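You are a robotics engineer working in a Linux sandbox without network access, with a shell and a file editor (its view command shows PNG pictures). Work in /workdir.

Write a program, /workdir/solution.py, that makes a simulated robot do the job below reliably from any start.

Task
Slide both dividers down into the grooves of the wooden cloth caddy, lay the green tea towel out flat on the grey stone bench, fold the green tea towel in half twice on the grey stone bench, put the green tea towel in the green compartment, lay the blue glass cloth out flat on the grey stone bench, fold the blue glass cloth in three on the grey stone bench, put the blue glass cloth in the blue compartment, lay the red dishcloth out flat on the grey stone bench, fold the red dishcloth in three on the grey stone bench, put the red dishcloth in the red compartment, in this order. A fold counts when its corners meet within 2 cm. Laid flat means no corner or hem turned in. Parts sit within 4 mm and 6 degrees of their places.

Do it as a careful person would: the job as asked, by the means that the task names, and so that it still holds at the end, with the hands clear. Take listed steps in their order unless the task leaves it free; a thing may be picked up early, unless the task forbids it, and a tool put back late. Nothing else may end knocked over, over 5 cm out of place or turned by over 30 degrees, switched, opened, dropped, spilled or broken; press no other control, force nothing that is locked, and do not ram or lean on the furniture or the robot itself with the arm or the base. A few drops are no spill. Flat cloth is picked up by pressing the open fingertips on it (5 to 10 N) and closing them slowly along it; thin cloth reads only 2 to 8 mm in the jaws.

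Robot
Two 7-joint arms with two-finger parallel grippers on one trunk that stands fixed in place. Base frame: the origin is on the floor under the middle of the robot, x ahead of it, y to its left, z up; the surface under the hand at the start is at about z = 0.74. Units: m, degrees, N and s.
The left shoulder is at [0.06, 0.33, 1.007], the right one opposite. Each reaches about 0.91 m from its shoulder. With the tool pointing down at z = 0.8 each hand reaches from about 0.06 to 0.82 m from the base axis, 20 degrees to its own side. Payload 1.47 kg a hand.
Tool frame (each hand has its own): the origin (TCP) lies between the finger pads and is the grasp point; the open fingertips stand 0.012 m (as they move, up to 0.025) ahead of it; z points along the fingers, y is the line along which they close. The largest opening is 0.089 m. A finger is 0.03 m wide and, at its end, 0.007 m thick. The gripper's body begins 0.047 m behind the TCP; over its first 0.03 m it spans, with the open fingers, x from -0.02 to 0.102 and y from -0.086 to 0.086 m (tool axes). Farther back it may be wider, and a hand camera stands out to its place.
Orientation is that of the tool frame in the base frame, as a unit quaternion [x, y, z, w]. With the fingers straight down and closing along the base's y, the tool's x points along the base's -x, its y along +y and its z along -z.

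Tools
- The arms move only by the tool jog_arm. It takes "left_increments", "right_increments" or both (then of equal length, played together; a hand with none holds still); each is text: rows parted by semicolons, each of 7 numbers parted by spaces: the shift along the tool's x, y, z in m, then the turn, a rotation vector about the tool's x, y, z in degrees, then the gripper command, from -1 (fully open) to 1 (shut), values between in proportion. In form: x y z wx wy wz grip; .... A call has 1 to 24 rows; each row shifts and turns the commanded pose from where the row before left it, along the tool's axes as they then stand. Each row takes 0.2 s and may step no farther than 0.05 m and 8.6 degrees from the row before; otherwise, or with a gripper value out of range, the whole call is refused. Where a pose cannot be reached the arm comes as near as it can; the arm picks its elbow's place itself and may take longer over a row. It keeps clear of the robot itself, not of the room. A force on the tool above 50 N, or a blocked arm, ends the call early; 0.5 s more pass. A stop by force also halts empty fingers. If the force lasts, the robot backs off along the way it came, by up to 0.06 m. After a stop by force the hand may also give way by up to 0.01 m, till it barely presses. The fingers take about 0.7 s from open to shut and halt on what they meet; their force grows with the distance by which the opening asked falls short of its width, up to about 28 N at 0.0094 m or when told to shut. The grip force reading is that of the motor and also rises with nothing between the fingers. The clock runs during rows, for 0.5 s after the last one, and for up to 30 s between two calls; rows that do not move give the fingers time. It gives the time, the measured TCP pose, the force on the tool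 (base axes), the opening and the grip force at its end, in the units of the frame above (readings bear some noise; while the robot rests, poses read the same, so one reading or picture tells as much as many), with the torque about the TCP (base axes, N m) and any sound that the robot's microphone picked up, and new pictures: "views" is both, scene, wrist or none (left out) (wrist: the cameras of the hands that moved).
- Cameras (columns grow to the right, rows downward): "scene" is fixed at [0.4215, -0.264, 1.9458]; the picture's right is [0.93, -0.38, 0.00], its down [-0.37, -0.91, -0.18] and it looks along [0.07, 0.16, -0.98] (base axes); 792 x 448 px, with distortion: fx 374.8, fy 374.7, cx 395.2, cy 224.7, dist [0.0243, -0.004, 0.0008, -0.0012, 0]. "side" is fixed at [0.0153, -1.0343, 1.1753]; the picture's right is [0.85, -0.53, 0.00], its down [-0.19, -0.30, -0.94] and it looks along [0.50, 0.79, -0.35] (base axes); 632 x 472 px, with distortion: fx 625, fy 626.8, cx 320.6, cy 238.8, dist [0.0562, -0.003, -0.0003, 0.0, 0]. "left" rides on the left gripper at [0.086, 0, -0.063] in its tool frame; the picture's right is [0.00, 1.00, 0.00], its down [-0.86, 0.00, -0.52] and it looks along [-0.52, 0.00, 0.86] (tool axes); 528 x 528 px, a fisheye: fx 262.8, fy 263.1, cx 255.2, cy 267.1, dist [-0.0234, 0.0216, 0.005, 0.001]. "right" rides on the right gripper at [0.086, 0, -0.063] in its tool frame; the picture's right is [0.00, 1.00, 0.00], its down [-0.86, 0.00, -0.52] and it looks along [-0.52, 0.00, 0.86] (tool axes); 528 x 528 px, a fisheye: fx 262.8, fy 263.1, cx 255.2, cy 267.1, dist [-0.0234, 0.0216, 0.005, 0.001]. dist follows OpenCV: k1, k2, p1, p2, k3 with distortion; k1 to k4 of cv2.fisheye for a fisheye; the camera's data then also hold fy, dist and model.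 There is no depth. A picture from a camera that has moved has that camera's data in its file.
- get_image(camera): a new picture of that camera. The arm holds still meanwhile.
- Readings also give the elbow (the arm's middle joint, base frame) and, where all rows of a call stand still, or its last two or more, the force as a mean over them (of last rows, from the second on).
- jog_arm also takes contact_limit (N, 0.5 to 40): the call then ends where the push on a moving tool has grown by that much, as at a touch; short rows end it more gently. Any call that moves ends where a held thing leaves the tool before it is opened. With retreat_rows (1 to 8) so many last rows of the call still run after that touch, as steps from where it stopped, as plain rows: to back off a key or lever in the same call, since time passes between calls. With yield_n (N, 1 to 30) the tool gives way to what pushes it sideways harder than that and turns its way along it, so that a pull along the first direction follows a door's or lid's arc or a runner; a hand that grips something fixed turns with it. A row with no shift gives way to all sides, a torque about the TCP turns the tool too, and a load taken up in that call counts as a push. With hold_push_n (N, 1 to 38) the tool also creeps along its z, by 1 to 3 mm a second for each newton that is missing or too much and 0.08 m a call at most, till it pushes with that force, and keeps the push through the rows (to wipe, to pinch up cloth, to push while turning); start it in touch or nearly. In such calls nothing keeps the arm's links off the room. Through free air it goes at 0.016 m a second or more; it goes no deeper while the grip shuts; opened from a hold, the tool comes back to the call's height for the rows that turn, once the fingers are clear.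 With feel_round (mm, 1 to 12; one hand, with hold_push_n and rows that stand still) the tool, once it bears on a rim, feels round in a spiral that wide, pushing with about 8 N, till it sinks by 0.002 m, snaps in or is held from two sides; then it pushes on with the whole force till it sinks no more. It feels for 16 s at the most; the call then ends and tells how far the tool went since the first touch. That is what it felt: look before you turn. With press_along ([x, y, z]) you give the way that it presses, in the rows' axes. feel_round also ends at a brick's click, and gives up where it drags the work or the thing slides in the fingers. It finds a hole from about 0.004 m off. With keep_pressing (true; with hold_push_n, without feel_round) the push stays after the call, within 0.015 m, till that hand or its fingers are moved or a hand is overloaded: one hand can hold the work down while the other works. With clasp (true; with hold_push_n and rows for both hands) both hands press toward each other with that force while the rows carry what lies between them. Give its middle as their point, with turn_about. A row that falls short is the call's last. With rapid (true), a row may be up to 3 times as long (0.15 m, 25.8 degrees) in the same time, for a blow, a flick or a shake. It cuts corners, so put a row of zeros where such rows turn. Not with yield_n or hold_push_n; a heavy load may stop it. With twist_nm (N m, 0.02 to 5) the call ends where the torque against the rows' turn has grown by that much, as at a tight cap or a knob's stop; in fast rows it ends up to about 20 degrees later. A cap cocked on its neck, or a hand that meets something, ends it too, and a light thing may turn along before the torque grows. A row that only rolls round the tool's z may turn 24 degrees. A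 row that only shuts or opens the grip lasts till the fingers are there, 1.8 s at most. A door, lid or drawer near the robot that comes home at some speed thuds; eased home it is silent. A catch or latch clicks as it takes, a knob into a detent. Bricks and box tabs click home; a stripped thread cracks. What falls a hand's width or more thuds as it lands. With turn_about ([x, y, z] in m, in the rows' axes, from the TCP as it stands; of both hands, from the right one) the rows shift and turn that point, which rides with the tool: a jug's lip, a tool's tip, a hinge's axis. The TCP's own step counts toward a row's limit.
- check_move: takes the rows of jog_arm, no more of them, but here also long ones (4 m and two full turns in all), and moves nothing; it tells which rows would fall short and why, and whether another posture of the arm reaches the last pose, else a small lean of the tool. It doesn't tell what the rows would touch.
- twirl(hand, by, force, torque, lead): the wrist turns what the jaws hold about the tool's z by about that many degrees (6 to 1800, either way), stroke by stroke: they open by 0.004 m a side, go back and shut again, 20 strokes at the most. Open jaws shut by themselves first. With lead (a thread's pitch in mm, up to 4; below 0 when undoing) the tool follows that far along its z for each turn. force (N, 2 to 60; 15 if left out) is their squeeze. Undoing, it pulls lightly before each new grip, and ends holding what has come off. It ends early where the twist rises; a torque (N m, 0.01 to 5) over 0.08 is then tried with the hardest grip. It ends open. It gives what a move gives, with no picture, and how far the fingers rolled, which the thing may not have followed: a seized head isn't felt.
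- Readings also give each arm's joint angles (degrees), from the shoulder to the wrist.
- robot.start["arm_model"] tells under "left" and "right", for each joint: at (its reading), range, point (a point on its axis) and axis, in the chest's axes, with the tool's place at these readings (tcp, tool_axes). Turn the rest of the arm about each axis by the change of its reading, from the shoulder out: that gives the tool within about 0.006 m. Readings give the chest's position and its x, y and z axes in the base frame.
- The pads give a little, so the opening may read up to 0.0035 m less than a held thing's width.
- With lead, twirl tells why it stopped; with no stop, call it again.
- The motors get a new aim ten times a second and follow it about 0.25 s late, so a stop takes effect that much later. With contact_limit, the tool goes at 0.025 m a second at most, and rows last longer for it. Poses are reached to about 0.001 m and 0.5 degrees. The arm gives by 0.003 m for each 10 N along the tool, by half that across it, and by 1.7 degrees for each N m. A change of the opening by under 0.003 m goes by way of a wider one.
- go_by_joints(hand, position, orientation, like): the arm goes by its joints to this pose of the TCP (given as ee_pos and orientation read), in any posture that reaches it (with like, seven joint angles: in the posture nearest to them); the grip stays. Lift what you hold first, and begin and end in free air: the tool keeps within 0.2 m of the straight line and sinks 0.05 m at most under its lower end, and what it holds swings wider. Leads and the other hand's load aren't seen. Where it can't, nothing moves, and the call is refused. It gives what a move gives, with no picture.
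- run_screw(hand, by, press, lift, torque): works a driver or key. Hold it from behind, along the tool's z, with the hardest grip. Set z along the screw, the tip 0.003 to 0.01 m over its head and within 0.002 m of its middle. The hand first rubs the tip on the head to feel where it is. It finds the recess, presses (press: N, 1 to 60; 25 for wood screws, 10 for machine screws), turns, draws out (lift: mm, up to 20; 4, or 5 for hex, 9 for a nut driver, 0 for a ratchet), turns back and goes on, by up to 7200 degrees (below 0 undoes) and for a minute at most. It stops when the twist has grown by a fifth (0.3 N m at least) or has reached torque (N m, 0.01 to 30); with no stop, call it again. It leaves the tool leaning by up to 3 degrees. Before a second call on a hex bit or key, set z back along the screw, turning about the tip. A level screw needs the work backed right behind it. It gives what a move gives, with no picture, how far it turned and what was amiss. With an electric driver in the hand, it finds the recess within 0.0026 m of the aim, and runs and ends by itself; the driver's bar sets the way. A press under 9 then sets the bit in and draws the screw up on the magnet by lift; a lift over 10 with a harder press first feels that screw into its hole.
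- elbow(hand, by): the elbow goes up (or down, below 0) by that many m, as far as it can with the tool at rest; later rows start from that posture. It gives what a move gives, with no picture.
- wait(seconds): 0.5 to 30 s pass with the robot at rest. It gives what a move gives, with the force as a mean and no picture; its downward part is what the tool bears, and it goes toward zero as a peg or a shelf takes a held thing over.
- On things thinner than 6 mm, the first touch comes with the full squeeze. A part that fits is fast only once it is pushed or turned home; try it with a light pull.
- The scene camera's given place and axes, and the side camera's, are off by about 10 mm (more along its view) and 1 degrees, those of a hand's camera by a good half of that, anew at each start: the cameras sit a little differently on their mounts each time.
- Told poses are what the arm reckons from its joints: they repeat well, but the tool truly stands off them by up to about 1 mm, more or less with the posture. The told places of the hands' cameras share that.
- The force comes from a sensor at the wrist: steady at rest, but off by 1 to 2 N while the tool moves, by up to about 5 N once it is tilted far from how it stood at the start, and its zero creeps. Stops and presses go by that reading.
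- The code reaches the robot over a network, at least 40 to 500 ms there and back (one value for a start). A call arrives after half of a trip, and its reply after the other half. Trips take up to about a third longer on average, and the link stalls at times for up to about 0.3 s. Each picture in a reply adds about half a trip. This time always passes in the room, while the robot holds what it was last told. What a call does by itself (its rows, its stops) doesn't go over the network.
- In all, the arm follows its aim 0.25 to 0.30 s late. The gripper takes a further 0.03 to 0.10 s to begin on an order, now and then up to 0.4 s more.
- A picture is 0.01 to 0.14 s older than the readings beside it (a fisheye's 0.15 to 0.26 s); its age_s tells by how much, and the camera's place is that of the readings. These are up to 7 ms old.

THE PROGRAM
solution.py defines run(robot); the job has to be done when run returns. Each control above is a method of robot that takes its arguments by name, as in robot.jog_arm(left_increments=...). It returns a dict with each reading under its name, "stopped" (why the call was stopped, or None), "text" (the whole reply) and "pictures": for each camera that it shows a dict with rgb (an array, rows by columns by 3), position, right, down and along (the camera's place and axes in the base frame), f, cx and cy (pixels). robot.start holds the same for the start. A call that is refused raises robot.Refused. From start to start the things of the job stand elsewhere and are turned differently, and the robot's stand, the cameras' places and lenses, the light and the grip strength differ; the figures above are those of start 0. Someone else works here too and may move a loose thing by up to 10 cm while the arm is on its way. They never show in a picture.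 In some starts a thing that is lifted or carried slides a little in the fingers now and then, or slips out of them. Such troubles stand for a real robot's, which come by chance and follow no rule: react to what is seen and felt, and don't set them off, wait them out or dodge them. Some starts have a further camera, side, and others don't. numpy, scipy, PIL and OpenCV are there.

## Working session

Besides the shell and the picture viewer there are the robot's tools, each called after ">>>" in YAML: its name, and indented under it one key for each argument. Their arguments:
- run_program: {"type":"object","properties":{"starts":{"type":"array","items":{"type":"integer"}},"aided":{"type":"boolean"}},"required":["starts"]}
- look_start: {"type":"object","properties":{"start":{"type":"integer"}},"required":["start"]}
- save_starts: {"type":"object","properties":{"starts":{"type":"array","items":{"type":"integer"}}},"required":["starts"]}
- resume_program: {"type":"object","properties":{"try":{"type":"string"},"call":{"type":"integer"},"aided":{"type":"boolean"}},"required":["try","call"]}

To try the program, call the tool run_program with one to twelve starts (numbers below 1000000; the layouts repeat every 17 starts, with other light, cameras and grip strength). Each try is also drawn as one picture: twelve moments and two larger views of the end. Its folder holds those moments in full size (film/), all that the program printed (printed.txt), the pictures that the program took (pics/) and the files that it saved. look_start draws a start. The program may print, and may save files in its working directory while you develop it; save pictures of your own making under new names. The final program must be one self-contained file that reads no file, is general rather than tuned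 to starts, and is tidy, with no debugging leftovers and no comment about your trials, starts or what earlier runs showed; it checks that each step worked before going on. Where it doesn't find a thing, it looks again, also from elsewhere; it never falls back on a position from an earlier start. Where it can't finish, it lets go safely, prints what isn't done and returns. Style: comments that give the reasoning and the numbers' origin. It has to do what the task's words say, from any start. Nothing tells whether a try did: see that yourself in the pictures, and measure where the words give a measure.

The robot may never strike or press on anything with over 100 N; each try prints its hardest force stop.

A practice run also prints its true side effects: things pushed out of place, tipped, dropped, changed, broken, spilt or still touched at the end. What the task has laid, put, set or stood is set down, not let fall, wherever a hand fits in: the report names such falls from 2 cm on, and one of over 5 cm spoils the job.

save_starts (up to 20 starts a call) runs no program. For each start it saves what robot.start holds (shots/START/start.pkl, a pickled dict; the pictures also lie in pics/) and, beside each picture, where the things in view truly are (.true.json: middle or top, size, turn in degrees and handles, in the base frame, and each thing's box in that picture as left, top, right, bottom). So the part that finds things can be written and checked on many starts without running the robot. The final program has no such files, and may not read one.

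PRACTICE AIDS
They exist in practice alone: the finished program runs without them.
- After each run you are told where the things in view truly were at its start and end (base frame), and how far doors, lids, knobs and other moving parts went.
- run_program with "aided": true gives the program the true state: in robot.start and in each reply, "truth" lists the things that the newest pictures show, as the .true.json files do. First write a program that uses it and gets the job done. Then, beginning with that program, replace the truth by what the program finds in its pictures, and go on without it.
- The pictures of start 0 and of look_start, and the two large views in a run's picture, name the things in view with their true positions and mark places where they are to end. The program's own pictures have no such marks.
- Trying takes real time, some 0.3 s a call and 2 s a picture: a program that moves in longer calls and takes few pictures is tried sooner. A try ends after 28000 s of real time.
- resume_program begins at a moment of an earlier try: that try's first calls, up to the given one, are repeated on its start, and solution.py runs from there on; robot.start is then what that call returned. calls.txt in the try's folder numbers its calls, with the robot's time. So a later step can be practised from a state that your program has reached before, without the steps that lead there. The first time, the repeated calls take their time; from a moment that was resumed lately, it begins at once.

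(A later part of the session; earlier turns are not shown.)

```bash
cd /workdir/dev; cat src/d_*.py src/e_*.py src/f_*.py
```

```text
# ---------------------------------------------------------------- seeing cloth

CLOTH_SIZE = {"green": (0.385, 0.268), "blue": (0.24, 0.24), "red": (0.24, 0.24)}


class Tip:
    """A convex corner of a silhouette. outward is the bearing of its bisector, out of the cloth, and
    trust the chance that it is one of the cloth's own corners and not the end of a crease."""

    def __init__(self, xy, outward, angle=90.0, trust=1.0):
        self.xy, self.outward, self.angle, self.trust = np.array(xy, float), outward, angle, trust


def fit_line(points):
    """A point on the best line through the points, and its direction from the first to the last."""
    middle = points.mean(axis=0)
    direction = np.linalg.svd(points - middle, full_matrices=False)[2][0]
    return middle, direction * np.sign(direction @ (points[-1] - points[0]))


def crossing(first, second):
    (p, a), (q, b) = first, second
    return p + a * np.linalg.lstsq(np.column_stack([a, -b]), q - p, rcond=None)[0][0]


class Outline:
    """A cloth's silhouette on the bench."""

    def __init__(self, view, colour, rough, shown):
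        self.view, self.colour = view, colour
        self.grid = grid = Grid(rough.min(axis=0) - 0.03, rough.max(axis=0) + 0.03, BENCH_Z + 0.003, 0.001)
        self.rgb = view.sample(grid.points)
        self.dye = tint(cv2.GaussianBlur(self.rgb, (0, 0), 1.0), colour) * shown(grid)
        dyed = (self.dye > 0.4 * np.median(self.dye[self.dye > 0.14])).astype(np.uint8)
        # Closing bridges the white lines of the pattern.
        closed = cv2.morphologyEx(cv2.medianBlur(dyed, 3), cv2.MORPH_CLOSE, grid.disc(0.009))
        border = max(cv2.findContours(closed, cv2.RETR_EXTERNAL, cv2.CHAIN_APPROX_NONE)[0], key=cv2.contourArea)
        self.mask = cv2.drawContours(np.zeros_like(closed), [border], 0, 1, -1)
        self.area = float(self.mask.sum()) * grid.cell ** 2
        self.inside = grid.xy[::4, ::4][self.mask[::4, ::4] > 0]
        self.centre = self.inside.mean(axis=0)
        self.whole = bool(view.sees(grid.points)[cv2.dilate(self.mask, grid.disc(0.008)) > 0].all())
        rim = ndimage.gaussian_filter1d(grid.low + border[:, 0, ::-1] * grid.cell, 1.5, axis=0, mode="wrap")
        if cv2.contourArea(rim.astype(np.float32), oriented=True) < 0:
            rim = rim[::-1]
        way = np.r_[0, np.cumsum(np.linalg.norm(np.diff(rim, axis=0), axis=1))]
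        self.rim = np.column_stack([np.interp(np.arange(0, way[-1], 0.001), way, c) for c in rim.T])  # anticlockwise, 1 mm apart
        self.slope = (np.gradient(self.dye, axis=0) + 1j * np.gradient(self.dye, axis=1)) * cv2.erode(self.mask, grid.disc(0.003))
        self.tips = self.find_tips()

    def nearest(self, xy):
        return self.rim[np.linalg.norm(self.rim - xy, axis=1).argmin()]

    def along_weave(self, xy, direction):
        """Near 1 where the pattern at xy runs along or square to direction, as it does at a hem."""
        slope = self.slope[np.linalg.norm(self.grid.xy - xy, axis=-1) < 0.022] / complex(*direction)
        strength = np.abs(slope) ** 2
        return float((strength * np.cos(4 * np.angle(slope))).sum() / (strength.sum() + 0.03))

    def find_tips(self):
        rim = self.rim
        before, after = rim - np.roll(rim, 20, axis=0), np.roll(rim, -20, axis=0) - rim
        bend = np.degrees(np.arctan2(before[:, 0] * after[:, 1] - before[:, 1] * after[:, 0], (before * after).sum(axis=1)))
        tips = []
        for i in np.flatnonzero((bend == ndimage.maximum_filter1d(bend, 31, mode="wrap")) & (bend > 35)):
            edges = [fit_line(rim[(i + sign * np.arange(4, 28)) % len(rim)]) for sign in (-1, 1)]
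            apex = crossing(*edges)
            if norm(apex - rim[i]) > 0.008:
                apex = rim[i]
            (_, a), (_, b) = edges
            angle = np.degrees(np.arccos(np.clip(a @ b, -1, 1)))
            # A crease through a hem makes an angle above 90 degrees, with one edge askew to the weave,
            # and it lies nearer to the middle than the corner that it hides.
            odds = ((90 - angle) / 20 + 1.6 * sum(self.along_weave(p + 0.008 * d, d) for p, d in edges)
                    + 3.5 * (norm(apex - self.centre) / np.sqrt(self.area) - 0.9))
            tips.append(Tip(apex, bearing(-a - b), angle, 1 / (1 + np.exp(-odds))))
        return tips


class Quad:
    """The four straight sides that fit an outline best. Its corners go anticlockwise from the near right one."""

    def __init__(self, outline):
        rim = outline.rim
        corners = cv2.boxPoints(cv2.minAreaRect((rim * 1000).astype(np.float32))) / 1000
        corners = np.array(sorted(corners, key=lambda c: bearing(c - outline.centre)), float)
        for _ in range(2):
            ends = [np.linalg.norm(rim - c, axis=1).argmin() for c in corners]
            runs = [np.roll(rim, -a, axis=0)[:max((b - a) % len(rim), 10)] for a, b in zip(ends, np.roll(ends, -1))]
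            runs = [run[len(run) // 10:-len(run) // 10] for run in runs]
            lines = [fit_line(run) for run in runs]
            corners = np.array([crossing(lines[i - 1], lines[i]) for i in range(4)])
        self.corners = corners
        self.sides = np.roll(corners, -1, axis=0) - corners
        self.lengths = np.linalg.norm(self.sides, axis=1)
        self.waviness = max(np.abs((run - p) @ across(d)).max() for run, (p, d) in zip(runs, lines))
        self.missing = np.array([np.linalg.norm(rim - c, axis=1).min() for c in corners])  # of each corner's point
        self.tips = [Tip(corners[i], bearing(unit(self.sides[i - 1]) - unit(self.sides[i]))) for i in range(4)]


def full_corners(outline):
    """Where the cloth's corners would be if all of it lay out: the rectangle of its size that
    covers the outline and runs along as much of the rim as it can."""
    half, best = np.array(CLOTH_SIZE[outline.colour]) / 2, (-np.inf, None)
    for yaw in np.arange(0, 180, 0.5):
        frame = Frame(0, 0, yaw)
        rim = frame.to_own(outline.rim[::3])
        low, high = np.percentile(rim, [4, 96], axis=0)
        for flush in ((0, 0), (0, 1), (1, 0), (1, 1)):
            middle = np.where(flush, high - half, low + half)
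            beyond = (np.abs(rim - middle) - half).max(axis=1)
            score = np.exp(-(beyond / 0.004) ** 2).sum() - np.maximum(beyond - 0.004, 0).sum() / 0.005
            if score > best[0]:
                best = (score, frame.to_base(middle + half * CORNERS))
    return best[1]


def find_cloth(view, colour, work):
    """The outline of a cloth on the bench, or None where too little of it shows."""
    def shown(grid):
        beside_caddy = (np.abs(work.caddy.to_own(grid.xy)) > CADDY_HALF).any(axis=-1)
        if work.tray:
            beside_caddy &= (np.abs(work.tray.to_own(grid.xy)) > TRAY_HALF + 0.015).any(axis=-1)
        return view.sees(grid.points) & beside_caddy & (grid.xy[..., 0] > work.front)

    grid = Grid((work.front, -1.25), (work.back + 0.03, work.left_wall + 0.03), BENCH_Z, 0.004)
    near = np.linalg.norm(grid.xy - view.position[:2], axis=-1) < 1.3 * (view.position[2] - BENCH_Z)
    dyed = ((tint(view.sample(grid.points), colour) > 0.16) & shown(grid) & near).astype(np.uint8)
    blobs = cv2.morphologyEx(cv2.medianBlur(dyed, 3), cv2.MORPH_CLOSE, grid.disc(0.016))
    count, labels, stats, _ = cv2.connectedComponentsWithStats(blobs)
    if count < 2 or stats[1:, cv2.CC_STAT_AREA].max() * grid.cell ** 2 < 0.003:
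        return None
    return Outline(view, colour, grid.xy[labels == 1 + stats[1:, cv2.CC_STAT_AREA].argmax()], shown)
# ---------------------------------------------------------------- the workplace

class Workplace(Arms):
    """The arms together with what is known of the room: bench, walls, caddy and camera mounts."""

    def __init__(self, robot):
        super().__init__(robot)
        self.mount = {camera: np.zeros(6) for camera in (*HANDS, "scene")}
        self.caddy = self.tray = None
        self.front, self.back, self.left_wall = -np.inf, np.inf, np.inf
        self.seated = []  # the grooves that hold a divider

    def room_around(self, points):
        room = np.min([self.back - points[:, 0], self.left_wall - points[:, 1], points[:, 2] - BENCH_Z], axis=0)
        return np.minimum(room, self.from_caddy(points)) if self.caddy else room

    def from_caddy(self, points):
        beyond = np.column_stack([np.abs(self.caddy.to_own(points)) - CADDY_HALF, points[:, 2] - CADDY_RIM])
        return np.linalg.norm(np.maximum(beyond, 0), axis=1)

    def picture(self, camera):
        # A fisheye's picture is up to 0.26 s older than its told place, so the hand rests that long.
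        time.sleep(0.25)
        return balanced(self.robot.get_image(camera=camera)["pictures"][camera])

    def look(self, camera):
        return View(self.picture(camera), self.mount[camera])

    def viewpoint(self, hand, xy, height, yaw):
        """A pose that shows xy on the bench in the middle of the picture's free part. That lies about
        8 degrees ahead of the plumb line of the camera, which sits 0.086 m behind the fingers."""
        ahead = 0.086 - 0.14 * (height + 0.063)
        return self.within_reach(hand, Pose(at(xy + ahead * heading(yaw), BENCH_Z + height), yaw, gap=FULL_GAP))

    def rest(self, hand):
        """Out of the other hand's way, with the camera turned outward."""
        return Pose([0.40, 0.30 * SIDE[hand], 1.05], 180 + 80 * SIDE[hand], gap=self.asked_gap[hand])

    def rise(self, hand, z):
        pose = self.pose(hand)
        if pose.p[2] < z - 0.01:
            self.go(hand, self.within_reach(hand, pose.but(p=at(pose.p, z))))

    def survey(self):
        """Find the caddy, and use it as a target to measure how both hand cameras really sit."""
        self.swing("right", self.rest("right"))
        bench_pictures = []
        for pose in (Pose([0.52, 0.2, 1.06], 90), Pose([0.5, 0.34, 1.06], 90, lean=(0, 20))):
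            self.swing("left", pose)
            bench_pictures.append(self.picture("left"))
        for _ in range(4):
            if self.calibrate_right():
                break
        else:
            raise Trouble("the caddy was not found")
        for _ in range(3):
            if self.calibrate_left():
                break
        self.front, self.back, self.left_wall = bench_limits(*(View(p, self.mount["left"]) for p in bench_pictures))
        DEV.log("bench", self.front, self.back, self.left_wall)  #DEV

    def calibrate_right(self):
        self.swing("right", self.rest("right"))
        caddy = spot_caddy(self.look("right")) or spot_caddy(self.look("scene"))
        if caddy is None:
            return False
        # Turning the hand tells the camera's offset from the caddy's place, and shifting it tells
        # the camera's turn from the caddy's.
        pictures = []
        for turn, offset, height in ((-90, (0.05, 0.07), 0.27), (0, (-0.10, 0.0), 0.2), (90, (0.03, -0.08), 0.15)):
            target = caddy.centre + offset
            self.swing("right", self.viewpoint("right", target, height, self.middle_yaw("right", target) + turn))
            pictures.append(self.picture("right"))
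        spotted = [spot_caddy(View(p), caddy) for p in pictures]
        if None in spotted:
            return False
        # A first guess: the place at which the caddy shows is its own, less the camera's offset.
        effect = np.vstack([np.hstack([np.eye(2), -View(p).axes[:2, :2]]) for p in pictures])
        shown = np.concatenate([s.centre for s in spotted])
        guess = np.linalg.lstsq(effect, shown, rcond=None)[0]
        if np.abs(effect @ guess - shown).max() > 0.015:
            return False  # it was moved between two pictures
        fit = fit_caddy(pictures, Frame(*guess[:2], spotted[1].yaw), np.r_[0.7 * guess[2:], np.zeros(4)], ("caddy", "mount"))
        if fit:
            self.caddy, self.mount["right"] = fit
        return bool(fit)

    def calibrate_left(self):
        self.swing("right", self.viewpoint("right", self.caddy.centre * [0.85, 1] - [0, 0.17], 0.25, 100))
        pictures = []
        for yaw, offset, height in ((265, (-0.04, 0.16), 0.27), (180, (-0.08, 0.15), 0.2)):
            self.swing("left", self.viewpoint("left", self.caddy.centre + offset, height, yaw))
            pictures.append(self.picture("left"))
        self.swing("left", self.rest("left"))
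        self.go("right", self.viewpoint("right", self.caddy.centre, 0.25, 100))
        before = self.caddy
        if not self.see_caddy(self.picture("right")) or self.caddy.apart(before) > 0.003:
            return False
        fit = fit_caddy(pictures, self.caddy, np.zeros(6), ("mount",))
        if fit:
            self.mount["left"] = fit[1]
        return bool(fit)

    def see_caddy(self, picture):
        """Check the caddy's place in a picture of the right hand, and follow it if it was moved."""
        rough = spot_caddy(View(picture, self.mount["right"]), self.caddy)
        fit = rough and fit_caddy([picture], rough, self.mount["right"], ("caddy",), walls=self.seated)
        if fit:
            self.caddy = fit[0]
        elif rough and rough.apart(self.caddy) > 0.012:
            self.caddy = rough
        return bool(fit)
# ---------------------------------------------------------------- setting the dividers

class Dividers:
    """Moves the dividers from their tray into the grooves, with the right hand."""

    GRIP_Z = DIVIDER_TOP - 0.006  # the pads then cover 31 of its 45 mm
    OPENING = 0.03  # the neighbour in the tray stands 44 mm away

    def __init__(self, work):
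        self.work = work

    def set_both(self):
        for _ in range(8):
            empty = [v for v in GROOVES if v not in self.work.seated]
            if not empty:
                return
            try:
                self.take(empty[0])
                self.insert(empty[0])
            except Trouble as trouble:  #DEV
                DEV.log("TROUBLE", trouble); assert not self.holding()  #DEV
            except Trouble:
                if self.holding():
                    raise
            self.inspect()
        raise Trouble("a divider would not stay in its groove")

    def holding(self):
        return self.work.asked_gap["right"] == 0 and 0.001 < self.work.gap("right") < 0.008

    def yaw_for(self, frame):
        w = self.work
        return min(w.yaws("right", frame.centre, frame.yaw), key=lambda y: abs(y + 20 - w.middle_yaw("right", frame.centre)))

    def find_tray(self):
        w = self.work
        tray = w.tray
        for _ in range(6):
            if tray is None:
                w.swing("right", Pose([0.45, -0.55, 1.08], 160))
                tray = spot_tray(w.look("right"), w.caddy) or spot_tray(w.look("scene"), w.caddy)
                continue
            w.swing("right", w.viewpoint("right", tray.centre, 0.27, self.yaw_for(tray)))
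            view = w.look("right")
            tray, aimed = spot_tray(view, w.caddy, tray), tray
            if tray and tray.apart(aimed, 180) < 0.03:
                w.tray = tray
                return view
        raise Trouble("the tray with the dividers was not found")

    def take(self, groove):
        w = self.work
        view = self.find_tray()
        slots = [Frame(*w.tray.to_base([0, v]), w.tray.yaw) for v in (-0.022, 0.022)]
        found = [d for d in (fit_divider(view, slot, DIVIDER_TOP) for slot in slots) if d]
        if not found:
            raise Trouble("no divider stands in the tray")
        divider = min(found, key=lambda d: norm(d.centre - w.caddy.centre))
        yaw = self.yaw_for(divider)
        w.go("right", w.viewpoint("right", divider.centre, 0.25, yaw))
        divider = fit_divider(w.look("right"), divider, DIVIDER_TOP)
        if divider is None:
            raise Trouble("the divider has been moved")
        grip = Pose(at(divider.centre, self.GRIP_Z), yaw + wrap(divider.yaw - yaw, 180), gap=self.OPENING)
        w.go("right", grip.shifted(UP * 0.04))
        if w.go("right", grip, contact_limit=4):
            w.go("right", grip.shifted(UP * 0.1))
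            raise Trouble("the fingers met something on their way round the divider")
        w.set_gap({"right": 0.0})
        w.go("right", grip.but(gap=0.0).shifted(UP * 0.06), speed=0.08)
        if not self.holding():
            raise Trouble("the divider is not in the fingers")

    def insert(self, groove):
        w = self.work
        # With the TCP at this height the divider's foot is level with the rim.
        mouth = self.GRIP_Z + CADDY_RIM - (DIVIDER_TOP - DIVIDER_HEIGHT)
        for _ in range(4):
            caddy = w.caddy
            place = Frame(*caddy.to_base([0, groove]), caddy.yaw)
            yaw = min(w.yaws("right", place.centre, place.yaw), key=lambda y: abs(y - w.pose("right").yaw))
            above = Pose(at(place.centre, mouth + 0.014), yaw)
            w.go("right", above, speed=0.15)
            w.see_caddy(w.picture("right"))
            if w.caddy.apart(caddy) < 0.005:
                break
        place = Frame(*w.caddy.to_base([0, groove]), w.caddy.yaw)
        aim = Pose(at(place.centre, mouth + 0.002), yaw + wrap(place.yaw - yaw, 180))
        w.go("right", aim)
        w.go("right", aim)
        for radius in (0, 0.0015, 0.0025, 0.0035, 0.0045, 0.0045):
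            z = w.pose("right").p[2]
            ring = [aim.but(p=at(place.to_base(radius * heading(a)), z)) for a in range(0, 361, 45)]
            w.go("right", *ring[:9 if radius else 3], aim.but(p=at(place.centre, z)), hold_push_n=2)
            DEV.log("depth", radius, round(mouth - w.pose("right").p[2], 4), "off", place.to_own(w.pose("right").p), "yaw err", round(w.pose("right").yaw - aim.yaw, 2), "tilt torque", round(np.dot(w.read["right_wrist_torque"][:2], place.v), 2))  #DEV
            if mouth - w.pose("right").p[2] > 0.027:
                break
        w.go("right", w.pose("right").but(p=at(w.pose("right").p, mouth - DIVIDER_HEIGHT - 0.003)), contact_limit=6)
        DEV.log("depth end", mouth - w.pose("right").p[2])  #DEV
        if w.pose("right").p[2] > mouth - DIVIDER_HEIGHT + 0.003:
            raise Trouble("the divider does not enter its grooves")
        w.set_gap({"right": self.OPENING})

    def inspect(self):
        """See from above which grooves hold a divider that is level with the rim."""
        w = self.work
        w.rise("right", CADDY_RIM + 0.07)
        yaw = min(w.yaws("right", w.caddy.centre, w.caddy.yaw), key=lambda y: abs(y - w.pose("right").yaw))
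        w.go("right", w.viewpoint("right", w.caddy.to_base([0, np.mean(GROOVES)]), 0.26, yaw))
        picture = w.picture("right")
        w.see_caddy(picture)
        w.seated = []
        for groove in GROOVES:
            place = Frame(*w.caddy.to_base([0, groove]), w.caddy.yaw)
            divider = fit_divider(View(picture, w.mount["right"]), place, CADDY_RIM)
            DEV.log("seated?", divider and place.to_own(divider.centre))  #DEV
            if divider and abs(place.to_own(divider.centre)[1]) < 0.003:
                w.seated.append(groove)
```

```bash
cd /workdir/dev; cat src/g_*.py
```

```text
# ---------------------------------------------------------------- handling cloth

PITCHES = (0, -10, 10, -20, 20, -30, -40)  # the other way the camera would soon reach the bench
TIP_EDGE = 0.011  # half the width of a fingertip


class Hold:
    """Where to pinch: the spot, the bearing of the ridge that the jaws raise, and their opening."""

    def __init__(self, xy, ridge, gap=0.04, leeway=22, floor=BENCH_Z):
        self.xy, self.ridge, self.gap, self.leeway, self.floor = np.array(xy, float), ridge, gap, leeway, floor


def corner_hold(tip, leeway=22):
    """A ridge along the bisector can be smoothed out again, whereas one across it leaves a dog's ear."""
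    return Hold(tip.xy - 0.024 * heading(tip.outward), tip.outward, leeway=leeway)


def resting(xy, yaw, pitch, gap, floor=BENCH_Z):
    """Both fingertips on the floor. Pitched, they touch with their edges on the wrist's side."""
    return tip_pose(at(xy, floor + TIP_EDGE * abs(np.sin(np.radians(pitch)))), yaw, pitch * heading(yaw), gap)


def aloft(xy, height, yaw, lean=(0.0, 0.0)):
    """Shut fingertips at this height over the bench."""
    return tip_pose(at(xy, BENCH_Z + height), yaw, lean)


class Hands(Workplace):
    """The moves with which cloth is looked at, picked up and put down."""

    def __init__(self, robot):
        super().__init__(robot)
        self.gathered = {}  # how much cloth each hand's last pinch drew together

    def lane_right(self):
        """The lane is the free bench that both hands reach: from this y, beside the caddy, to the wall."""
        return float(self.caddy.to_base(CADDY_HALF * CORNERS)[:, 1].max())

    def lane_middle(self, width):
        """The best y for the middle of something this wide: as near to the robot's middle as there is room."""
        least, most = self.lane_right() + 0.05 + width / 2, self.left_wall - 0.07 - width / 2
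        return max(least, 0.03) if least < most else (least + most) / 2

    def travel(self, goals, *then):
        """Bring empty hands to their goals by the first way that has room."""
        now = {h: self.pose(h) for h in goals}

        def raised(poses, apart):
            out = {}
            for h, pose in poses.items():
                p = [min(pose.p[0], self.back - 0.13), min(pose.p[1] + SIDE[h] * apart, self.left_wall - 0.13), max(pose.p[2], 0.9)]
                out[h] = self.within_reach(h, pose.but(p=p, lean=(0, 0)))
            return out

        ways = [[], [raised(goals, 0.06)], [raised(now, 0.06), raised(goals, 0.06)], [raised(now, 0.2), raised(goals, 0.2)],
                [raised(now, 0.35), raised(goals, 0.35)]]
        for way in ways[:-1]:
            try:
                return self.move(*self.eased(self.track([*way, goals], 0.22))[1:-1], goals, *then)
            except NoRoom:
                pass
        return self.move(*ways[-1], goals, *then)

    def straighten(self):
        for hand in HANDS:
            pose = self.pose(hand)
            if norm(self.body(hand, pose)[0][-1] - self.read[hand + "_elbow"]) > 0.035 or abs(self.read[hand + "_joint angles"][2]) > 25:
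                self.swing(hand, pose)

    def aside(self, hand, xy):
        """Where a hand waits while the other one works at xy."""
        if hand == "right":
            return Pose([0.42, min(xy[1] - 0.42, -0.25), 0.98], 170, gap=0.04)
        if xy[1] < self.left_wall - 0.42:
            return Pose([0.49, self.left_wall - 0.13, 1.03], 265, gap=0.04)
        return Pose([0.41, self.left_wall - 0.13, 1.3], 255, gap=0.04)

    def look_down(self, xy, height=0.31):
        """A view of the bench around xy from the left hand, with the right one drawn aside."""
        xy = np.clip(xy, [0.48, -0.2], [self.back - 0.14, self.left_wall - 0.1])
        self.travel({"left": self.viewpoint("left", xy, height, 270), "right": self.aside("right", xy)})
        self.straighten()
        return self.look("left")

    def pinch_poses(self, hand, hold):
        """(cost, pose) of the ways in which a hand can take a hold, best first. The hand may only
        pitch about the closing line, since both fingertips have to bear on the bench."""
        options = []
        for twist in (t for t in (0, 22, -22, 45, -45, 68, -68, 90) if abs(t) <= hold.leeway):
            for yaw in self.yaws(hand, hold.xy, hold.ridge + twist, slack=17):
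                for pitch in PITCHES:
                    pose = resting(hold.xy + TIP_EDGE * np.sign(pitch) * heading(yaw), yaw, pitch, hold.gap, hold.floor)
                    if self.reaches(hand, pose.shifted(UP * 0.06)) and self.fits(hand, pose, hold.floor > BENCH_Z):
                        cost = (twist / 40) ** 2 + abs(pitch) / 12 + (abs(yaw - self.middle_yaw(hand, hold.xy)) / 170) ** 3
                        options.append((cost, pose))
        return sorted(options, key=lambda option: option[0])

    def fits(self, hand, pose, in_caddy=False):
        """Whether a hand on the bench keeps off the walls and the caddy."""
        centres, radii = self.body(hand, pose)
        room = np.r_[self.from_caddy(centres[:2]) + in_caddy, self.room_around(centres[2:])]
        return min((room - radii).min(), self.elbow_room(hand, centres)) > 0.004

    def pair_plan(self, holds, extra_cost=lambda hand, pose: 0.0):
        """(cost, poses) of the cheapest way to take {hand: Hold} with room between the hands, or None."""
        options = {h: sorted(((c + extra_cost(h, p), p) for c, p in self.pinch_poses(h, holds[h])), key=lambda x: x[0])[:20] for h in HANDS}
        pairs = sorted(((a + b, {"left": p, "right": q}) for a, p in options["left"] for b, q in options["right"]), key=lambda x: x[0])
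        return next(((cost, poses) for cost, poses in pairs[:120]
                     if all(self.clearance({h: p.shifted(UP * z) for h, p in poses.items()}) > 0.004 for z in (0, 0.06))), None)

    def touch_down(self, poses, newtons):
        self.travel(*({h: p.shifted(UP * z) for h, p in poses.items()} for z in (0.06, 0.025, 0.012, 0.006)))
        self.press({h: [p.gap] * 4 for h, p in poses.items()}, newtons)

    def close_on(self, hands, newtons, still=None):
        """Close the fingers slowly along the cloth that they bear on."""
        gaps = {h: self.asked_gap[h] for h in hands}
        steps = int(min(gaps.values()) / 0.0036)  # steps under 3 mm would go by way of a wider opening
        # Rubbing on the bench can halt the fingers, and they then squeeze only 9.4 mm farther.
        # So the order to shut comes when they are all but there, and again if they still end slack.
        self.press({h: [*np.linspace(gap, 0.004, steps)[1:], 0] for h, gap in gaps.items()}, newtons, still)
        first = {h: (self.gap(h), self.read[h + "_finger_force"]) for h in hands}  #DEV
        slack = [h for h in hands if self.holds(h) and self.read[h + "_finger_force"] < 15]
        if slack:
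            self.press({h: [self.gap(h) + 0.002, 0] for h in slack}, 3)
        DEV.log("PINCH", newtons, " ".join(f"{h[0]} {gaps[h]*1000:.0f} p{norm(self.pose(h).lean):.0f} {first[h][0]*1000:.1f}/{first[h][1]:.0f} ={self.gap(h)*1000:.1f}" for h in hands))  #DEV
        self.gathered.update(gaps)

    def pinch(self, poses, still=None):
        """Press the open fingertips on the cloth and close them, wider each time that they miss."""
        for _ in range(3):
            self.touch_down(poses, 8)
            self.close_on(poses, 8, still)
            poses = {h: p.opened(p.gap + 0.008) for h, p in poses.items() if not self.holds(h)}
            if not poses:
                return
        raise Trouble("the fingers did not catch the cloth")

    def pinch_layers(self, poses, layers):
        """Pinch through folded cloth. A lower layer that lies very flat tends to stay down, which
        shows in the jaws. Each pinch loosens it a little, so smoothing out and repeating helps."""
        for attempt in range(7):
            gap = DEV.pick("gap", (0.036, 0.045, 0.056))
            if DEV.pick("hump", (0, 1)) and all(self.fits(h, p.opened(0.075)) for h, p in poses.items()) and self.clearance({h: p.opened(0.075) for h, p in poses.items()}) > 0.004:
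                self.touch_down({h: p.opened(0.075) for h, p in poses.items()}, 12)
                self.press({h: np.linspace(0.071, 0.059, 4) for h in poses}, 12)
            self.touch_down({h: p.opened(gap) for h, p in poses.items()}, 12)
            self.close_on(poses, 12)
            DEV.pinched(self, poses, layers, attempt)  #DEV
            # A doubled layer reads 1.7 to 2.4 mm; much more is a crumple.
            poses = {h: p for h, p in poses.items() if not 0.00165 * layers < self.gap(h) < 0.003 * layers + 0.002}
            if not poses:
                return
            self.smooth_off(poses, beyond=0.003)
        raise Trouble("the fingers did not catch all layers")

    def press(self, gaps, newtons, still=None):
        """Bear on the bench while the fingers go through these openings. With still ({hand: plan direction})
        a hand moves along, so that the cloth stays where it is on that side of it."""
        rows = {}
        for hand in gaps:
            pose = self.pose(hand)
            side = at(still[hand] if still else (0, 0), 0)
            drift = -0.5 * abs(pose.axes[:, 1] @ unit(side)) * pose.axes.T @ side
            rows[hand] = [(drift * change, np.zeros(3), gap) for gap, change in zip(gaps[hand], np.diff([pose.gap, *gaps[hand]]))]
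            rows[hand][-1] = (np.zeros(3), *rows[hand][-1][1:])  # a row without a shift waits for the fingers
        self.play(rows, hold_push_n=newtons)

    def slide_plan(self, hand, hold, stations):
        """(cost, poses) of the most upright way for a hand from a hold through stations, or None."""
        marks = np.array([[*hold.xy, 0.0]] + [[*xy, turn] for xy, turn in stations])
        way = np.vstack([marks[:1]] + [np.linspace(a, b, int(norm((b - a) / [0.04, 0.04, 15])) + 2)[1:] for a, b in zip(marks, marks[1:])])
        plans = []
        for yaw in (y for t in range(-75, 91, 15) if abs(t) <= hold.leeway for y in self.yaws(hand, hold.xy, hold.ridge + t, slack=15)):
            roll = max(abs(yaw + mark[2] - self.middle_yaw(hand, mark)) for mark in way)
            poses = []
            for mark in way if roll < 160 else ():
                options = (resting(mark[:2], yaw + mark[2], pitch, hold.gap) for pitch in PITCHES)
                poses.append(next((p for p in options if self.reaches(hand, p.shifted(UP * 0.06)) and self.fits(hand, p)
                                   and self.fits(hand, p.shifted(UP * 0.06))), None))
                if poses[-1] is None:
                    break
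            if poses and poses[-1]:
                plans.append((max(norm(p.lean) for p in poses) / 12 + (roll / 170) ** 3, poses))
        return min(plans, key=lambda plan: plan[0], default=None)

    def slide(self, hold, *stations):
        """Push a cloth about on the bench: a station is where the held spot shall go, and its turn so far.
        Cloth grips cloth better than stone, so all of it follows, folds and all."""
        plans = [(*plan, hand) for hand in HANDS for plan in [self.slide_plan(hand, hold, stations)] if plan]
        if not plans:
            raise NoRoom("no hand can slide it there")
        _, poses, hand = min(plans, key=lambda plan: plan[0])
        nearest = min((p.p for p in poses), key=lambda p: SIDE[hand] * p[1])
        self.travel({OTHER[hand]: self.aside(OTHER[hand], nearest)})
        self.touch_down({hand: poses[0]}, 5)
        sunk = self.pose(hand).p - poses[0].p
        self.go(hand, *(p.shifted(sunk) for p in poses[1:]), speed=0.12, hold_push_n=5)
        self.back_off([hand])

    def check_hold(self, hands):
        if not all(self.holds(h) for h in hands):
            raise Trouble("the cloth has left the fingers")

    def let_go(self, hands, gap=0.04):
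        self.set_gap({h: gap for h in hands})
        self.back_off(hands)

    def smooth_off(self, hands, still=None, beyond=0.016):
        """Undo a pinch: the cloth keeps its creases unless the fingers rub them out as they open."""
        self.press({h: [0] * 4 + [*np.linspace(0, self.gathered[h] + beyond, 9)] for h in hands}, 4, still)
        self.back_off(hands)

    def back_off(self, hands):
        self.carry({h: self.pose(h).shifted(UP * 0.07) for h in hands}, speed=0.15)

    def trail(self, poses_at, length, start, end):
        """Lay down what hangs by this length over start, drawing it to end.

        The way down is flattest where the foot lands, so that the foot is dragged out and not run over.
        """
        along = unit(end - start)
        way = [(start + 0.02 * along, length), (start + 0.11 * along, length - 0.045), (end - 0.04 * along, 0.02), (end, 0.004)]
        self.carry(*(poses_at(xy, height) for xy, height in way), speed=0.18)

    def put_down(self):
        """After a mishap: set down whatever is in the fingers, well inside the bench's edges."""
        for hand in HANDS:
            if self.asked_gap[hand] == 0 and not self.holds(hand):
                self.set_gap({hand: 0.04})
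        now = {h: self.pose(h) for h in HANDS if self.holds(h)}
        if not now:
            return
        tips = np.array([pose.tip for pose in now.values()])
        if tips[:, 2].max() > BENCH_Z + 0.02:
            inward = np.maximum([self.front + 0.16, self.lane_right() + 0.06] - tips[:, :2].min(axis=0), 0)
            self.carry({h: p.shifted(at(inward, 0)) for h, p in now.items()},
                       {h: aloft(p.tip[:2] + inward, 0.01, p.yaw) for h, p in now.items()}, speed=0.15)
        self.smooth_off(now)
```

```bash
cd /workdir/dev; cat src/h_*.py src/i_*.py
```

```text
# ---------------------------------------------------------------- laying a cloth flat

class Cloth:
    def __init__(self, work, colour):
        self.work, self.colour = work, colour
        self.long, self.short = CLOTH_SIZE[colour]
        self.diagonal = float(np.hypot(self.long, self.short))
        self.place = np.array([work.front + 0.28, 0.27])

    def see(self):
        w = self.work
        for height in (0.31, 0.34, 0.38):
            outline = find_cloth(w.look_down(self.place, height), self.colour, w)
            if outline is None:
                raise Trouble("the cloth was not found")
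            self.place = (outline.rim.min(axis=0) + outline.rim.max(axis=0)) / 2
            if outline.whole:
                break
        return outline

    def work_place(self, width):
        """Where the middle of something this wide is best put for both hands to work on it."""
        return np.array([max(self.work.front + 0.26, 0.51), self.work.lane_middle(width)])

    def lay_flat(self):
        """Hanging and trailing opens the heap. What is then still turned in is stroked out if it lies
        on top, and else wiped out over the bench's edge. Each remedy that fails calls for a rougher one."""
        best, stalls = -np.inf, 0
        for _ in range(30):
            outline = self.see()
            corners, fill = full_corners(outline), outline.area / (self.long * self.short)
            missing = np.array([norm(c - outline.nearest(c)) for c in corners])
            opened = fill > 0.72 and missing.max() < 0.1
            merit = 1.4 - 2 * missing.sum() if opened else 0.25 * fill
            stalls, best = (0, merit) if merit > best + 0.012 else (stalls + 1, best)
            DEV.state(self, outline, corners, fill, missing, stalls)  #DEV
            if missing.max() < 0.008 and fill > 0.95:
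                return outline
            try:
                if opened and stalls in (0, 2):
                    self.smooth(outline, corners, missing)
                elif opened and stalls in (1, 3):
                    self.wipe(outline, corners[missing.argmax()])
                elif opened and stalls == 4 and self.lay_by_two(outline, True):
                    best = -np.inf
                elif stalls > 3 or not self.lay_by_two(outline, stalls == 2, sideways=stalls % 2 == 1):
                    self.lay_by_one(outline.tips)
                    best = -np.inf
            except Trouble as trouble:
                DEV.log("TROUBLE", trouble)  #DEV
                self.work.put_down()
        raise Trouble("it would not lie flat")

    def smooth(self, outline, corners, missing):
        """Stroke the cloth out along its diagonals. One hand stops short of its corner and holds the
        cloth, while the other rolls out what is turned over and slides off."""
        w = self.work
        middle = corners.mean(axis=0)
        shift = self.work_place(np.ptp(corners[:, 1])) - middle
        if norm(shift) > 0.06:
            w.slide(Hold(outline.centre, 0, 0.08, 90), (outline.centre + shift, 0))
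        else:
            shift = np.zeros(2)
        for pair in sorted(((0, 2), (1, 3)), key=lambda pair: -missing[list(pair)].max()):
            if missing[list(pair)].max() < 0.005:
                continue
            holds, ends = {}, {}
            for hand, i in zip(HANDS, sorted(pair, key=lambda i: -corners[i] @ [0.2, 1])):
                outward, crease = unit(corners[i] - middle), outline.nearest(corners[i])
                begin = corners[i] + 2 * (crease - corners[i]) - 0.03 * outward
                begin -= max((begin - middle) @ outward - 0.075, 0) * outward
                holds[hand] = Hold(begin + shift, bearing(outward) + 90, 0, 45)
                ends[hand] = shift + (corners[i] + 0.012 * outward if missing[i] == missing[list(pair)].max() else crease - 0.025 * outward)
            crowded = max(0.15 - norm(holds["left"].xy - holds["right"].xy), 0)
            anchor = min(HANDS, key=lambda h: norm(ends[h] - middle - shift))
            holds[anchor].xy += min(crowded, norm(ends[anchor] - holds[anchor].xy)) * unit(ends[anchor] - holds[anchor].xy)
            plan = w.pair_plan(holds)
            DEV.log("SMOOTH", pair, bool(plan))  #DEV
            if plan:
                w.touch_down(plan[1], 3)
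                ends = {h: np.clip(xy, [w.front + 0.015, w.lane_right() + 0.025], [w.back - 0.04, w.left_wall - 0.05]) for h, xy in ends.items()}
                w.carry({h: w.pose(h).shifted(at(ends[h] - holds[h].xy, 0)) for h in HANDS}, speed=0.06, hold_push_n=3)
                w.back_off(HANDS)
        self.place = middle + shift

    def wipe(self, outline, corner):
        """Let a corner hang over the bench's front edge and draw it back: the edge peels out what is turned under."""
        w = self.work
        crease = outline.nearest(corner)
        outward = unit(corner - crease + 0.01 * unit(corner - outline.centre))
        spot = outline.centre - 0.02 * outward
        middle, turn = self.work_place(self.diagonal), wrap(180 - bearing(outward))
        out = max(w.front + (crease - spot) @ outward - norm(corner - crease) - 0.045, w.front + 0.06)
        DEV.log("WIPE", round(turn))  #DEV
        w.slide(Hold(spot, 0, 0.08, 90), (middle, turn), ([out, middle[1]], turn), (middle, turn))
        self.place = middle

    def take_tip(self, hand, tips):
        """Pinch the likeliest corner that this hand reaches; gives the corner's bearing less the hand's yaw."""
        w = self.work
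        options = [(0.12 * cost - tip.trust, pose, tip) for tip in tips
                   if tip.xy[0] > w.front + 0.012 and corner_hold(tip).xy[0] > w.front + 0.025
                   for cost, pose in w.pinch_poses(hand, corner_hold(tip, 45))[:1]]
        if not options:
            return None
        _, pose, tip = min(options, key=lambda option: option[0])
        DEV.log("ONE", hand, tip.xy, round(tip.trust, 2))  #DEV
        w.travel({OTHER[hand]: w.aside(OTHER[hand], tip.xy)})
        w.pinch({hand: pose})
        return tip.outward - pose.yaw

    def lay_by_one(self, tips):
        """Hung from any point and drawn across the lane, a cloth trails one of its own corners."""
        w = self.work
        offset = self.take_tip("left", tips)
        if offset is None:
            raise Trouble("no edge of the cloth is within reach")
        length, y = self.diagonal - 0.045, w.lane_middle(0.2)
        start = np.array([w.front + 0.09, y])
        end = np.array([w.back - 0.08, min(y + 0.7 * length, w.left_wall - 0.13)])
        end = start + unit(end - start) * min(norm(end - start), length + 0.12)
        here = w.pose("left")
        yaw = min(w.yaws("left", (start + end) / 2, bearing(end - start) - offset + 180, 360, -6), key=lambda y: abs(y - here.yaw))
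        w.carry({"left": aloft(here.tip[:2] + 0.15 * (start - here.tip[:2]), 0.6 * length, here.yaw + 0.4 * (yaw - here.yaw))},
                {"left": aloft(start, length + 0.04, yaw)})
        w.check_hold(["left"])
        self.place = (start + end) / 2
        w.trail(lambda xy, height: {"left": aloft(xy, height, yaw)}, length, start, end)
        w.let_go(["left"])

    def lay_by_two(self, outline, turn_over, sideways=False):
        """Hang the cloth between both hands, draw it taut and lay it down. Tells whether two tips lent themselves to it."""
        w = self.work
        tips = [t for t in outline.tips if t.xy[0] > w.front + 0.008 and corner_hold(t).xy[0] > w.front + 0.022]
        pairs = []
        for left in tips:
            for right in tips:
                line = left.xy - right.xy
                if 0.11 < norm(line) < self.diagonal - 0.05 and abs(wrap(bearing(line) - 90)) < 115:
                    behind = np.mean((outline.inside - right.xy) @ across(unit(line)) < 0)
                    # Best are two own corners with all the cloth on one side of their line.
                    merit = (left.trust + right.trust - 2 * min(behind, 1 - behind) + 0.6 * norm(line) / self.long
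                             + 0.15 * behind + sideways * 0.7 * abs(unit(line)[0]))
                    pairs.append((merit, {"left": left, "right": right}, 1.0 if behind > 0.5 else -1.0))
        plans = []
        for merit, pair, body in sorted(pairs, key=lambda p: -p[0])[:8]:
            turn = wrap(90 - bearing(pair["left"].xy - pair["right"].xy))
            # In the air each corner shall point as it will on the bench.
            turns = {h: turn + np.clip(wrap(bearing([-body, SIDE[h]]) - pair[h].outward - turn), -50, 50) for h in HANDS}
            plan = w.pair_plan({h: corner_hold(pair[h]) for h in HANDS}, lambda h, pose: max(
                abs(pose.yaw + turns[h] - w.middle_yaw(h, [0.45, w.lane_middle(self.long) + SIDE[h] * self.long / 2])) - 140, 0) / 12)
            if plan:
                plans.append((merit - 0.08 * plan[0], plan[1], turns, turn, body, pair))
        if not plans or max(p[0] for p in plans) < 0.9:
            return False
        merit, poses, turns, turn, body, pair = max(plans, key=lambda p: p[0])
        DEV.log("TWO", round(merit, 2), [(t.xy, round(t.trust, 2)) for t in pair.values()], "turn", round(turn), "body", body, "over", turn_over)  #DEV
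        w.pinch(poses, {h: -SIDE[h] * heading(90 - turn) for h in HANDS})
        held = np.array([w.pose(h).tip[:2] for h in HANDS])
        span = norm(held[0] - held[1]) - 0.004

        def both(centre, height, part=1.0):
            half = heading(90 - turn * (1 - part)) * span / 2
            return {h: aloft(centre + SIDE[h] * half, height, poses[h].yaw + part * turns[h]) for h in HANDS}

        def run(length):
            near = np.clip(w.back - 0.23 - length, w.front + 0.06, max(w.front + 0.06, 0.34))
            ends = np.array([[min(near + length + 0.16, w.back - 0.07), 0], [near, 0]]) + [0, w.lane_middle(self.long)]
            return ends if (body > 0) != turn_over else ends[::-1]

        # A corner leaves the jaws level, so the cloth hangs 45 mm less than it is long.
        length = self.short - 0.045
        origin, start = held.mean(axis=0), run(length)[0]
        w.carry(*(both(origin + part * (start - origin), (length + 0.045) * min(1, 0.25 + 1.2 * part), part)
                  for part in np.linspace(0.1, 1, 6)))
        w.check_hold(HANDS)
        span = max(self.long + 0.01, span + 0.02)
        w.carry(both(start, length + 0.045), contact_limit=3)
        span = norm(w.pose("left").tip - w.pose("right").tip) - 0.008
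        DEV.log("SPAN", round(span + 0.008, 3))  #DEV
        if span < self.long - 0.09 or min(t.trust for t in pair.values()) < 0.5:
            length = self.long - 0.03
        start, end = run(length)
        w.carry(both(start, length + 0.045))
        self.place = (start + 2 * end) / 3
        w.trail(both, length, start, end)
        w.let_go(HANDS) if turn_over else w.smooth_off(HANDS, {h: (0, -SIDE[h]) for h in HANDS})
        return True

    def park(self, y):
        """Clear the lane: put the cloth on the free bench beyond the tray, with one corner trailing."""
        w = self.work
        for _ in range(4):
            tips = self.see().tips
            if self.take_tip("right", tips) is not None:
                break
            self.lay_by_one(tips)
        else:
            raise Trouble("the right hand does not reach it")
        self.ferry(np.array([w.front + 0.27, y]), np.array([w.front + 0.11, y]), 150)

    def ferry(self, start, end, yaw):
        """Take the cloth that the right hand has pinched over the caddy, and trail it from start to end."""
        w = self.work
        here, length = w.pose("right"), self.diagonal - 0.045
        # Straight up first, so that it drags no neighbour along.
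        lifted = here.tip[:2] + 0.05 * unit(w.shoulder["right"][:2] - here.tip[:2])
        lifted[0] = max(lifted[0], w.front + 0.12)
        w.carry({"right": aloft(lifted, length + 0.02, (here.yaw + yaw) / 2)})
        w.check_hold(["right"])
        w.carry(*({"right": aloft(xy, length + 0.09, yaw)} for xy in (lifted + 0.1 * (start - lifted), start)))
        self.place = (start + end) / 2
        w.trail(lambda xy, height: {"right": aloft(xy, height, yaw)}, length, start, end)
        w.let_go(["right"])
        w.rise("right", 0.95)
# ---------------------------------------------------------------- folding and stowing

class Folder(Cloth):
    """Folds are made by their creases: a hem that is carried over by its corners stays turned back."""

    def square_up(self, outline, depth, width):
        """Slide the cloth to the work place, with the side of this depth pointing away from the robot."""
        for _ in range(3):
            quad = Quad(outline)
            middle, goal = quad.corners.mean(axis=0), self.work_place(max(depth - 0.06, width))
            turns = [wrap(-bearing(quad.sides[i] - quad.sides[i + 2]), 180) for i in (0, 1)]
            turn = min(turns, key=lambda t: abs(quad.lengths[turns.index(t)] - depth) + abs(t) / 3000)
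            if abs(turn) < 12 and norm(goal - middle) < 0.05:
                return quad
            self.work.slide(Hold(middle, 0, 0.08, 90), (goal, turn))
            self.place = goal
            outline = self.see()
        raise Trouble("it would not slide")

    def crease_poses(self, quad, part, gap, inset):
        """How both hands pinch the line that lies this part of the way from the near side to the far."""
        near_right, far_right, far_left, near_left = quad.corners
        ends = {"right": near_right + part * (far_right - near_right), "left": near_left + part * (far_left - near_left)}
        along = unit(ends["left"] - ends["right"])
        plan = self.work.pair_plan({h: Hold(ends[h] - SIDE[h] * inset * along, bearing(along), gap, 0) for h in HANDS})
        if plan is None:
            raise NoRoom("the hands have no room on the crease")
        return plan[1], across(along)

    def lay_off(self, forward):
        """Let go of a crease so that its ridge topples forward."""
        w = self.work
        w.move({h: w.pose(h).but(gap=0.02).shifted(UP * 0.006) for h in HANDS})
        w.set_gap({h: 0.02 for h in HANDS})
        w.carry(*({h: w.pose(h).shifted(at(0.03 * forward, up)) for h in HANDS} for up in (0.012, 0.08)), speed=0.12)

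    def halve(self, outline, depth, width, layers):
        """Lift the cloth by its middle line, and trail it down with the halves hanging together."""
        w = self.work
        quad = self.square_up(outline, depth, width)
        DEV.result(self, "before", quad=quad)  #DEV
        poses, forward = self.crease_poses(quad, 0.5, 0.04 if layers == 1 else 0.056, 0.018 if layers == 1 else min(0.03, 0.16 * width))
        w.pinch(poses) if layers == 1 else w.pinch_layers(poses, layers)
        now = {h: w.pose(h) for h in HANDS}
        hang = (depth - max(w.gathered[h] for h in HANDS)) / 2 + 0.005
        end = (now["left"].tip[0] + now["right"].tip[0]) / 2 - 0.46
        start = end - hang - DEV.pick("drag", (0.04, 0.07))
        lean = DEV.pick("lean", (0, 35))

        def both(ahead, height, tilt):
            return {h: aloft(p.tip[:2] + ahead * forward, height, p.yaw, p.lean - tilt * lean * forward) for h, p in now.items()}

        w.carry(both(0.3 * start, hang + 0.02, 0.3), both(start, hang + 0.03, 0.5), speed=0.12)
        w.check_hold(HANDS)
        DEV.hanging(self, forward)  #DEV
        w.carry(both(start, hang + 0.012, 0.5), *(both(start + (end - start) * np.sin(a) ** 1.3, 0.008 + (hang + 0.004) * np.cos(a) ** 1.3, 0.5 + a / np.pi)
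                                                  for a in np.radians(np.linspace(11, 90, 8))), speed=0.1)
        self.place = (now["left"].tip[:2] + now["right"].tip[:2]) / 2 + (end - hang / 2) * forward
        self.lay_off(forward)
        return self.check_fold(depth / 2, width)

    def fold_in_three(self, outline):
        """Lift the line one third in from the far hem and carry it over the near hem: a zigzag of three layers."""
        w = self.work
        quad = self.square_up(outline, self.long, self.short)
        DEV.result(self, "before", quad=quad)  #DEV
        gap = DEV.pick("zgap", (0.034, 0.045))
        poses, forward = self.crease_poses(quad, 2 / 3, gap, 0.018)
        w.pinch(poses, {h: forward for h in HANDS})
        now = {h: w.pose(h) for h in HANDS}
        way = 2 / 3 * self.long - 0.75 * gap + DEV.pick("more", (0, 0.01))
        top = DEV.pick("top", (0.045, 0.057, 0.07))
        w.carry(*({h: aloft(p.tip[:2] + way * (1 - np.cos(np.pi * k)) / 2 * forward, 0.003 + 0.009 * k + top * np.sin(np.pi * k), p.yaw, p.lean)
                   for h, p in now.items()} for k in np.linspace(0.1, 1, 10)), speed=0.1)
        self.place = quad.corners.mean(axis=0) + self.long / 3 * forward
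        self.lay_off(forward)
        return self.check_fold(self.long / 3, self.short)

    def check_fold(self, depth, width):
        """Layers that do not meet make the packet larger than one of them."""
        outline = self.see()
        size = np.array(cv2.minAreaRect((outline.rim * 1000).astype(np.float32))[1]) / 1000
        excess = np.sort(size) - np.sort([depth, width])
        DEV.result(self, f"fold{depth*1000:.0f}x{width*1000:.0f}", outline, extra=("excess", mm(excess), "fill", round(outline.area / depth / width, 2)))  #DEV
        if np.abs(excess).max() > 0.03:
            raise Trouble("the fold came out crooked")
        return outline

    def fold(self, outline):
        if self.colour != "green":
            return self.fold_in_three(outline)
        if DEV.pick("order", "AB") == "A":
            return self.halve(self.halve(outline, self.long, self.short, 1), self.short, self.long / 2, 2)
        return self.halve(self.halve(outline, self.short, self.long, 1), self.long, self.short / 2, 2)

    def stow(self, outline):
        """Draw the packet by one end over the caddy's wall. Lying all the way, its layers stay together."""
        w = self.work
        length, width, layers = (self.long / 2, self.short / 2, 4) if self.colour == "green" else (self.short, self.long / 3, 3)
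        goal = w.caddy.to_base([0, COMPARTMENTS[self.colour][0]])
        inward = w.caddy.u * -np.sign(w.caddy.u @ [0.5, 1])
        over_wall = inward[1] < -0.7 and DEV.pick("how", "DDH") == "D"
        lead = heading(-90) if over_wall else inward
        middle, turn = self.packet(outline, lead)
        place = self.work_place(length)
        if over_wall:
            place = goal - 0.2 * inward + [0, length / 2]
            place[0] = np.clip(place[0], w.front + width / 2 + 0.015, w.back - width / 2 - 0.02)
            while place[0] > 0.5 and not w.pinch_poses("right", self.end_hold(place + [0.01, 0], lead, length)):
                place[0] -= 0.01
        w.slide(Hold(middle, bearing(lead) - turn + 90, 0.08, 90 if width > 0.1 else 30), (place, turn))
        self.place = place
        outline = self.see()
        DEV.result(self, "slid", outline)  #DEV
        middle, turn = self.packet(outline, inward)
        options = w.pinch_poses("right", self.end_hold(middle, heading(bearing(inward) - turn), length))
        if not options:
            raise NoRoom("the packet is out of reach")
        _, pose = min(options, key=lambda o: o[0] + max(abs(o[1].yaw + turn - w.middle_yaw("right", goal + 0.06 * inward)) - 150, 0) / 5)
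        w.travel({"left": w.aside("left", middle)})
        w.pinch_layers({"right": pose}, layers)
        tail = length - 0.042 - w.gathered["right"] / 2
        end = tail - length / 2 + 0.012

        def along(ahead, height):
            return {"right": aloft(goal + ahead * inward, height, pose.yaw + turn)}

        if over_wall:
            clear = 0.065 + 0.25 * width  # the sides droop
            w.carry(along(-0.21, clear), along(-0.12, clear), along(end - 0.05, 0.05), along(end, 0.014), speed=0.09)
        else:
            tip = w.pose("right").tip[:2]
            w.carry(*({"right": aloft(tip - lead * tail * 0.7 * (1 - np.cos(a)), (tail + 0.08) * np.sin(a), pose.yaw)}
                      for a in np.radians([15, 30, 50, 70, 90])), along(-0.122, tail + 0.08), speed=0.12)
            w.carry(*(along(-0.122 + (end + 0.122) * np.sin(a) ** 1.3, 0.014 + tail * np.cos(a) ** 1.3) for a in np.radians(np.linspace(0, 90, 9))), speed=0.1)
        w.check_hold(["right"])
        w.smooth_off(["right"], {"right": -inward}, beyond=0.004)
        DEV.stowed(self)  #DEV

    def packet(self, outline, lead):
        """A packet's middle, and the turn that makes its near or right end point to lead."""
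        middle, (a, b), yaw = cv2.minAreaRect((outline.rim * 1000).astype(np.float32))
        end = heading(yaw + 90 * (b > a))
        return np.array(middle) / 1000, wrap(bearing(lead) - bearing(end * -np.sign(end @ [1, 1])))

    def end_hold(self, middle, lead, length):
        return Hold(middle + (length / 2 - 0.042) * lead, bearing(lead) + 90, 0.06, 0)

    def take_out(self):
        w = self.work
        spot = w.caddy.to_base([0, COMPARTMENTS[self.colour][0]]) + 0.05 * w.caddy.u * np.sign(w.caddy.u @ [-0.5, 1])
        w.travel({"left": w.aside("left", [0, w.left_wall])})
        w.pinch({"right": w.pinch_poses("right", Hold(spot, w.caddy.yaw + 90, 0.04, 90, CADDY_FLOOR))[0][1]})
        self.bring_to_lane()

    def bring_to_lane(self):
        w = self.work
        self.ferry(np.array([w.front + 0.38, w.lane_right() + 0.15]), np.array([w.front + 0.1, w.lane_right() + 0.31]), 200)
```

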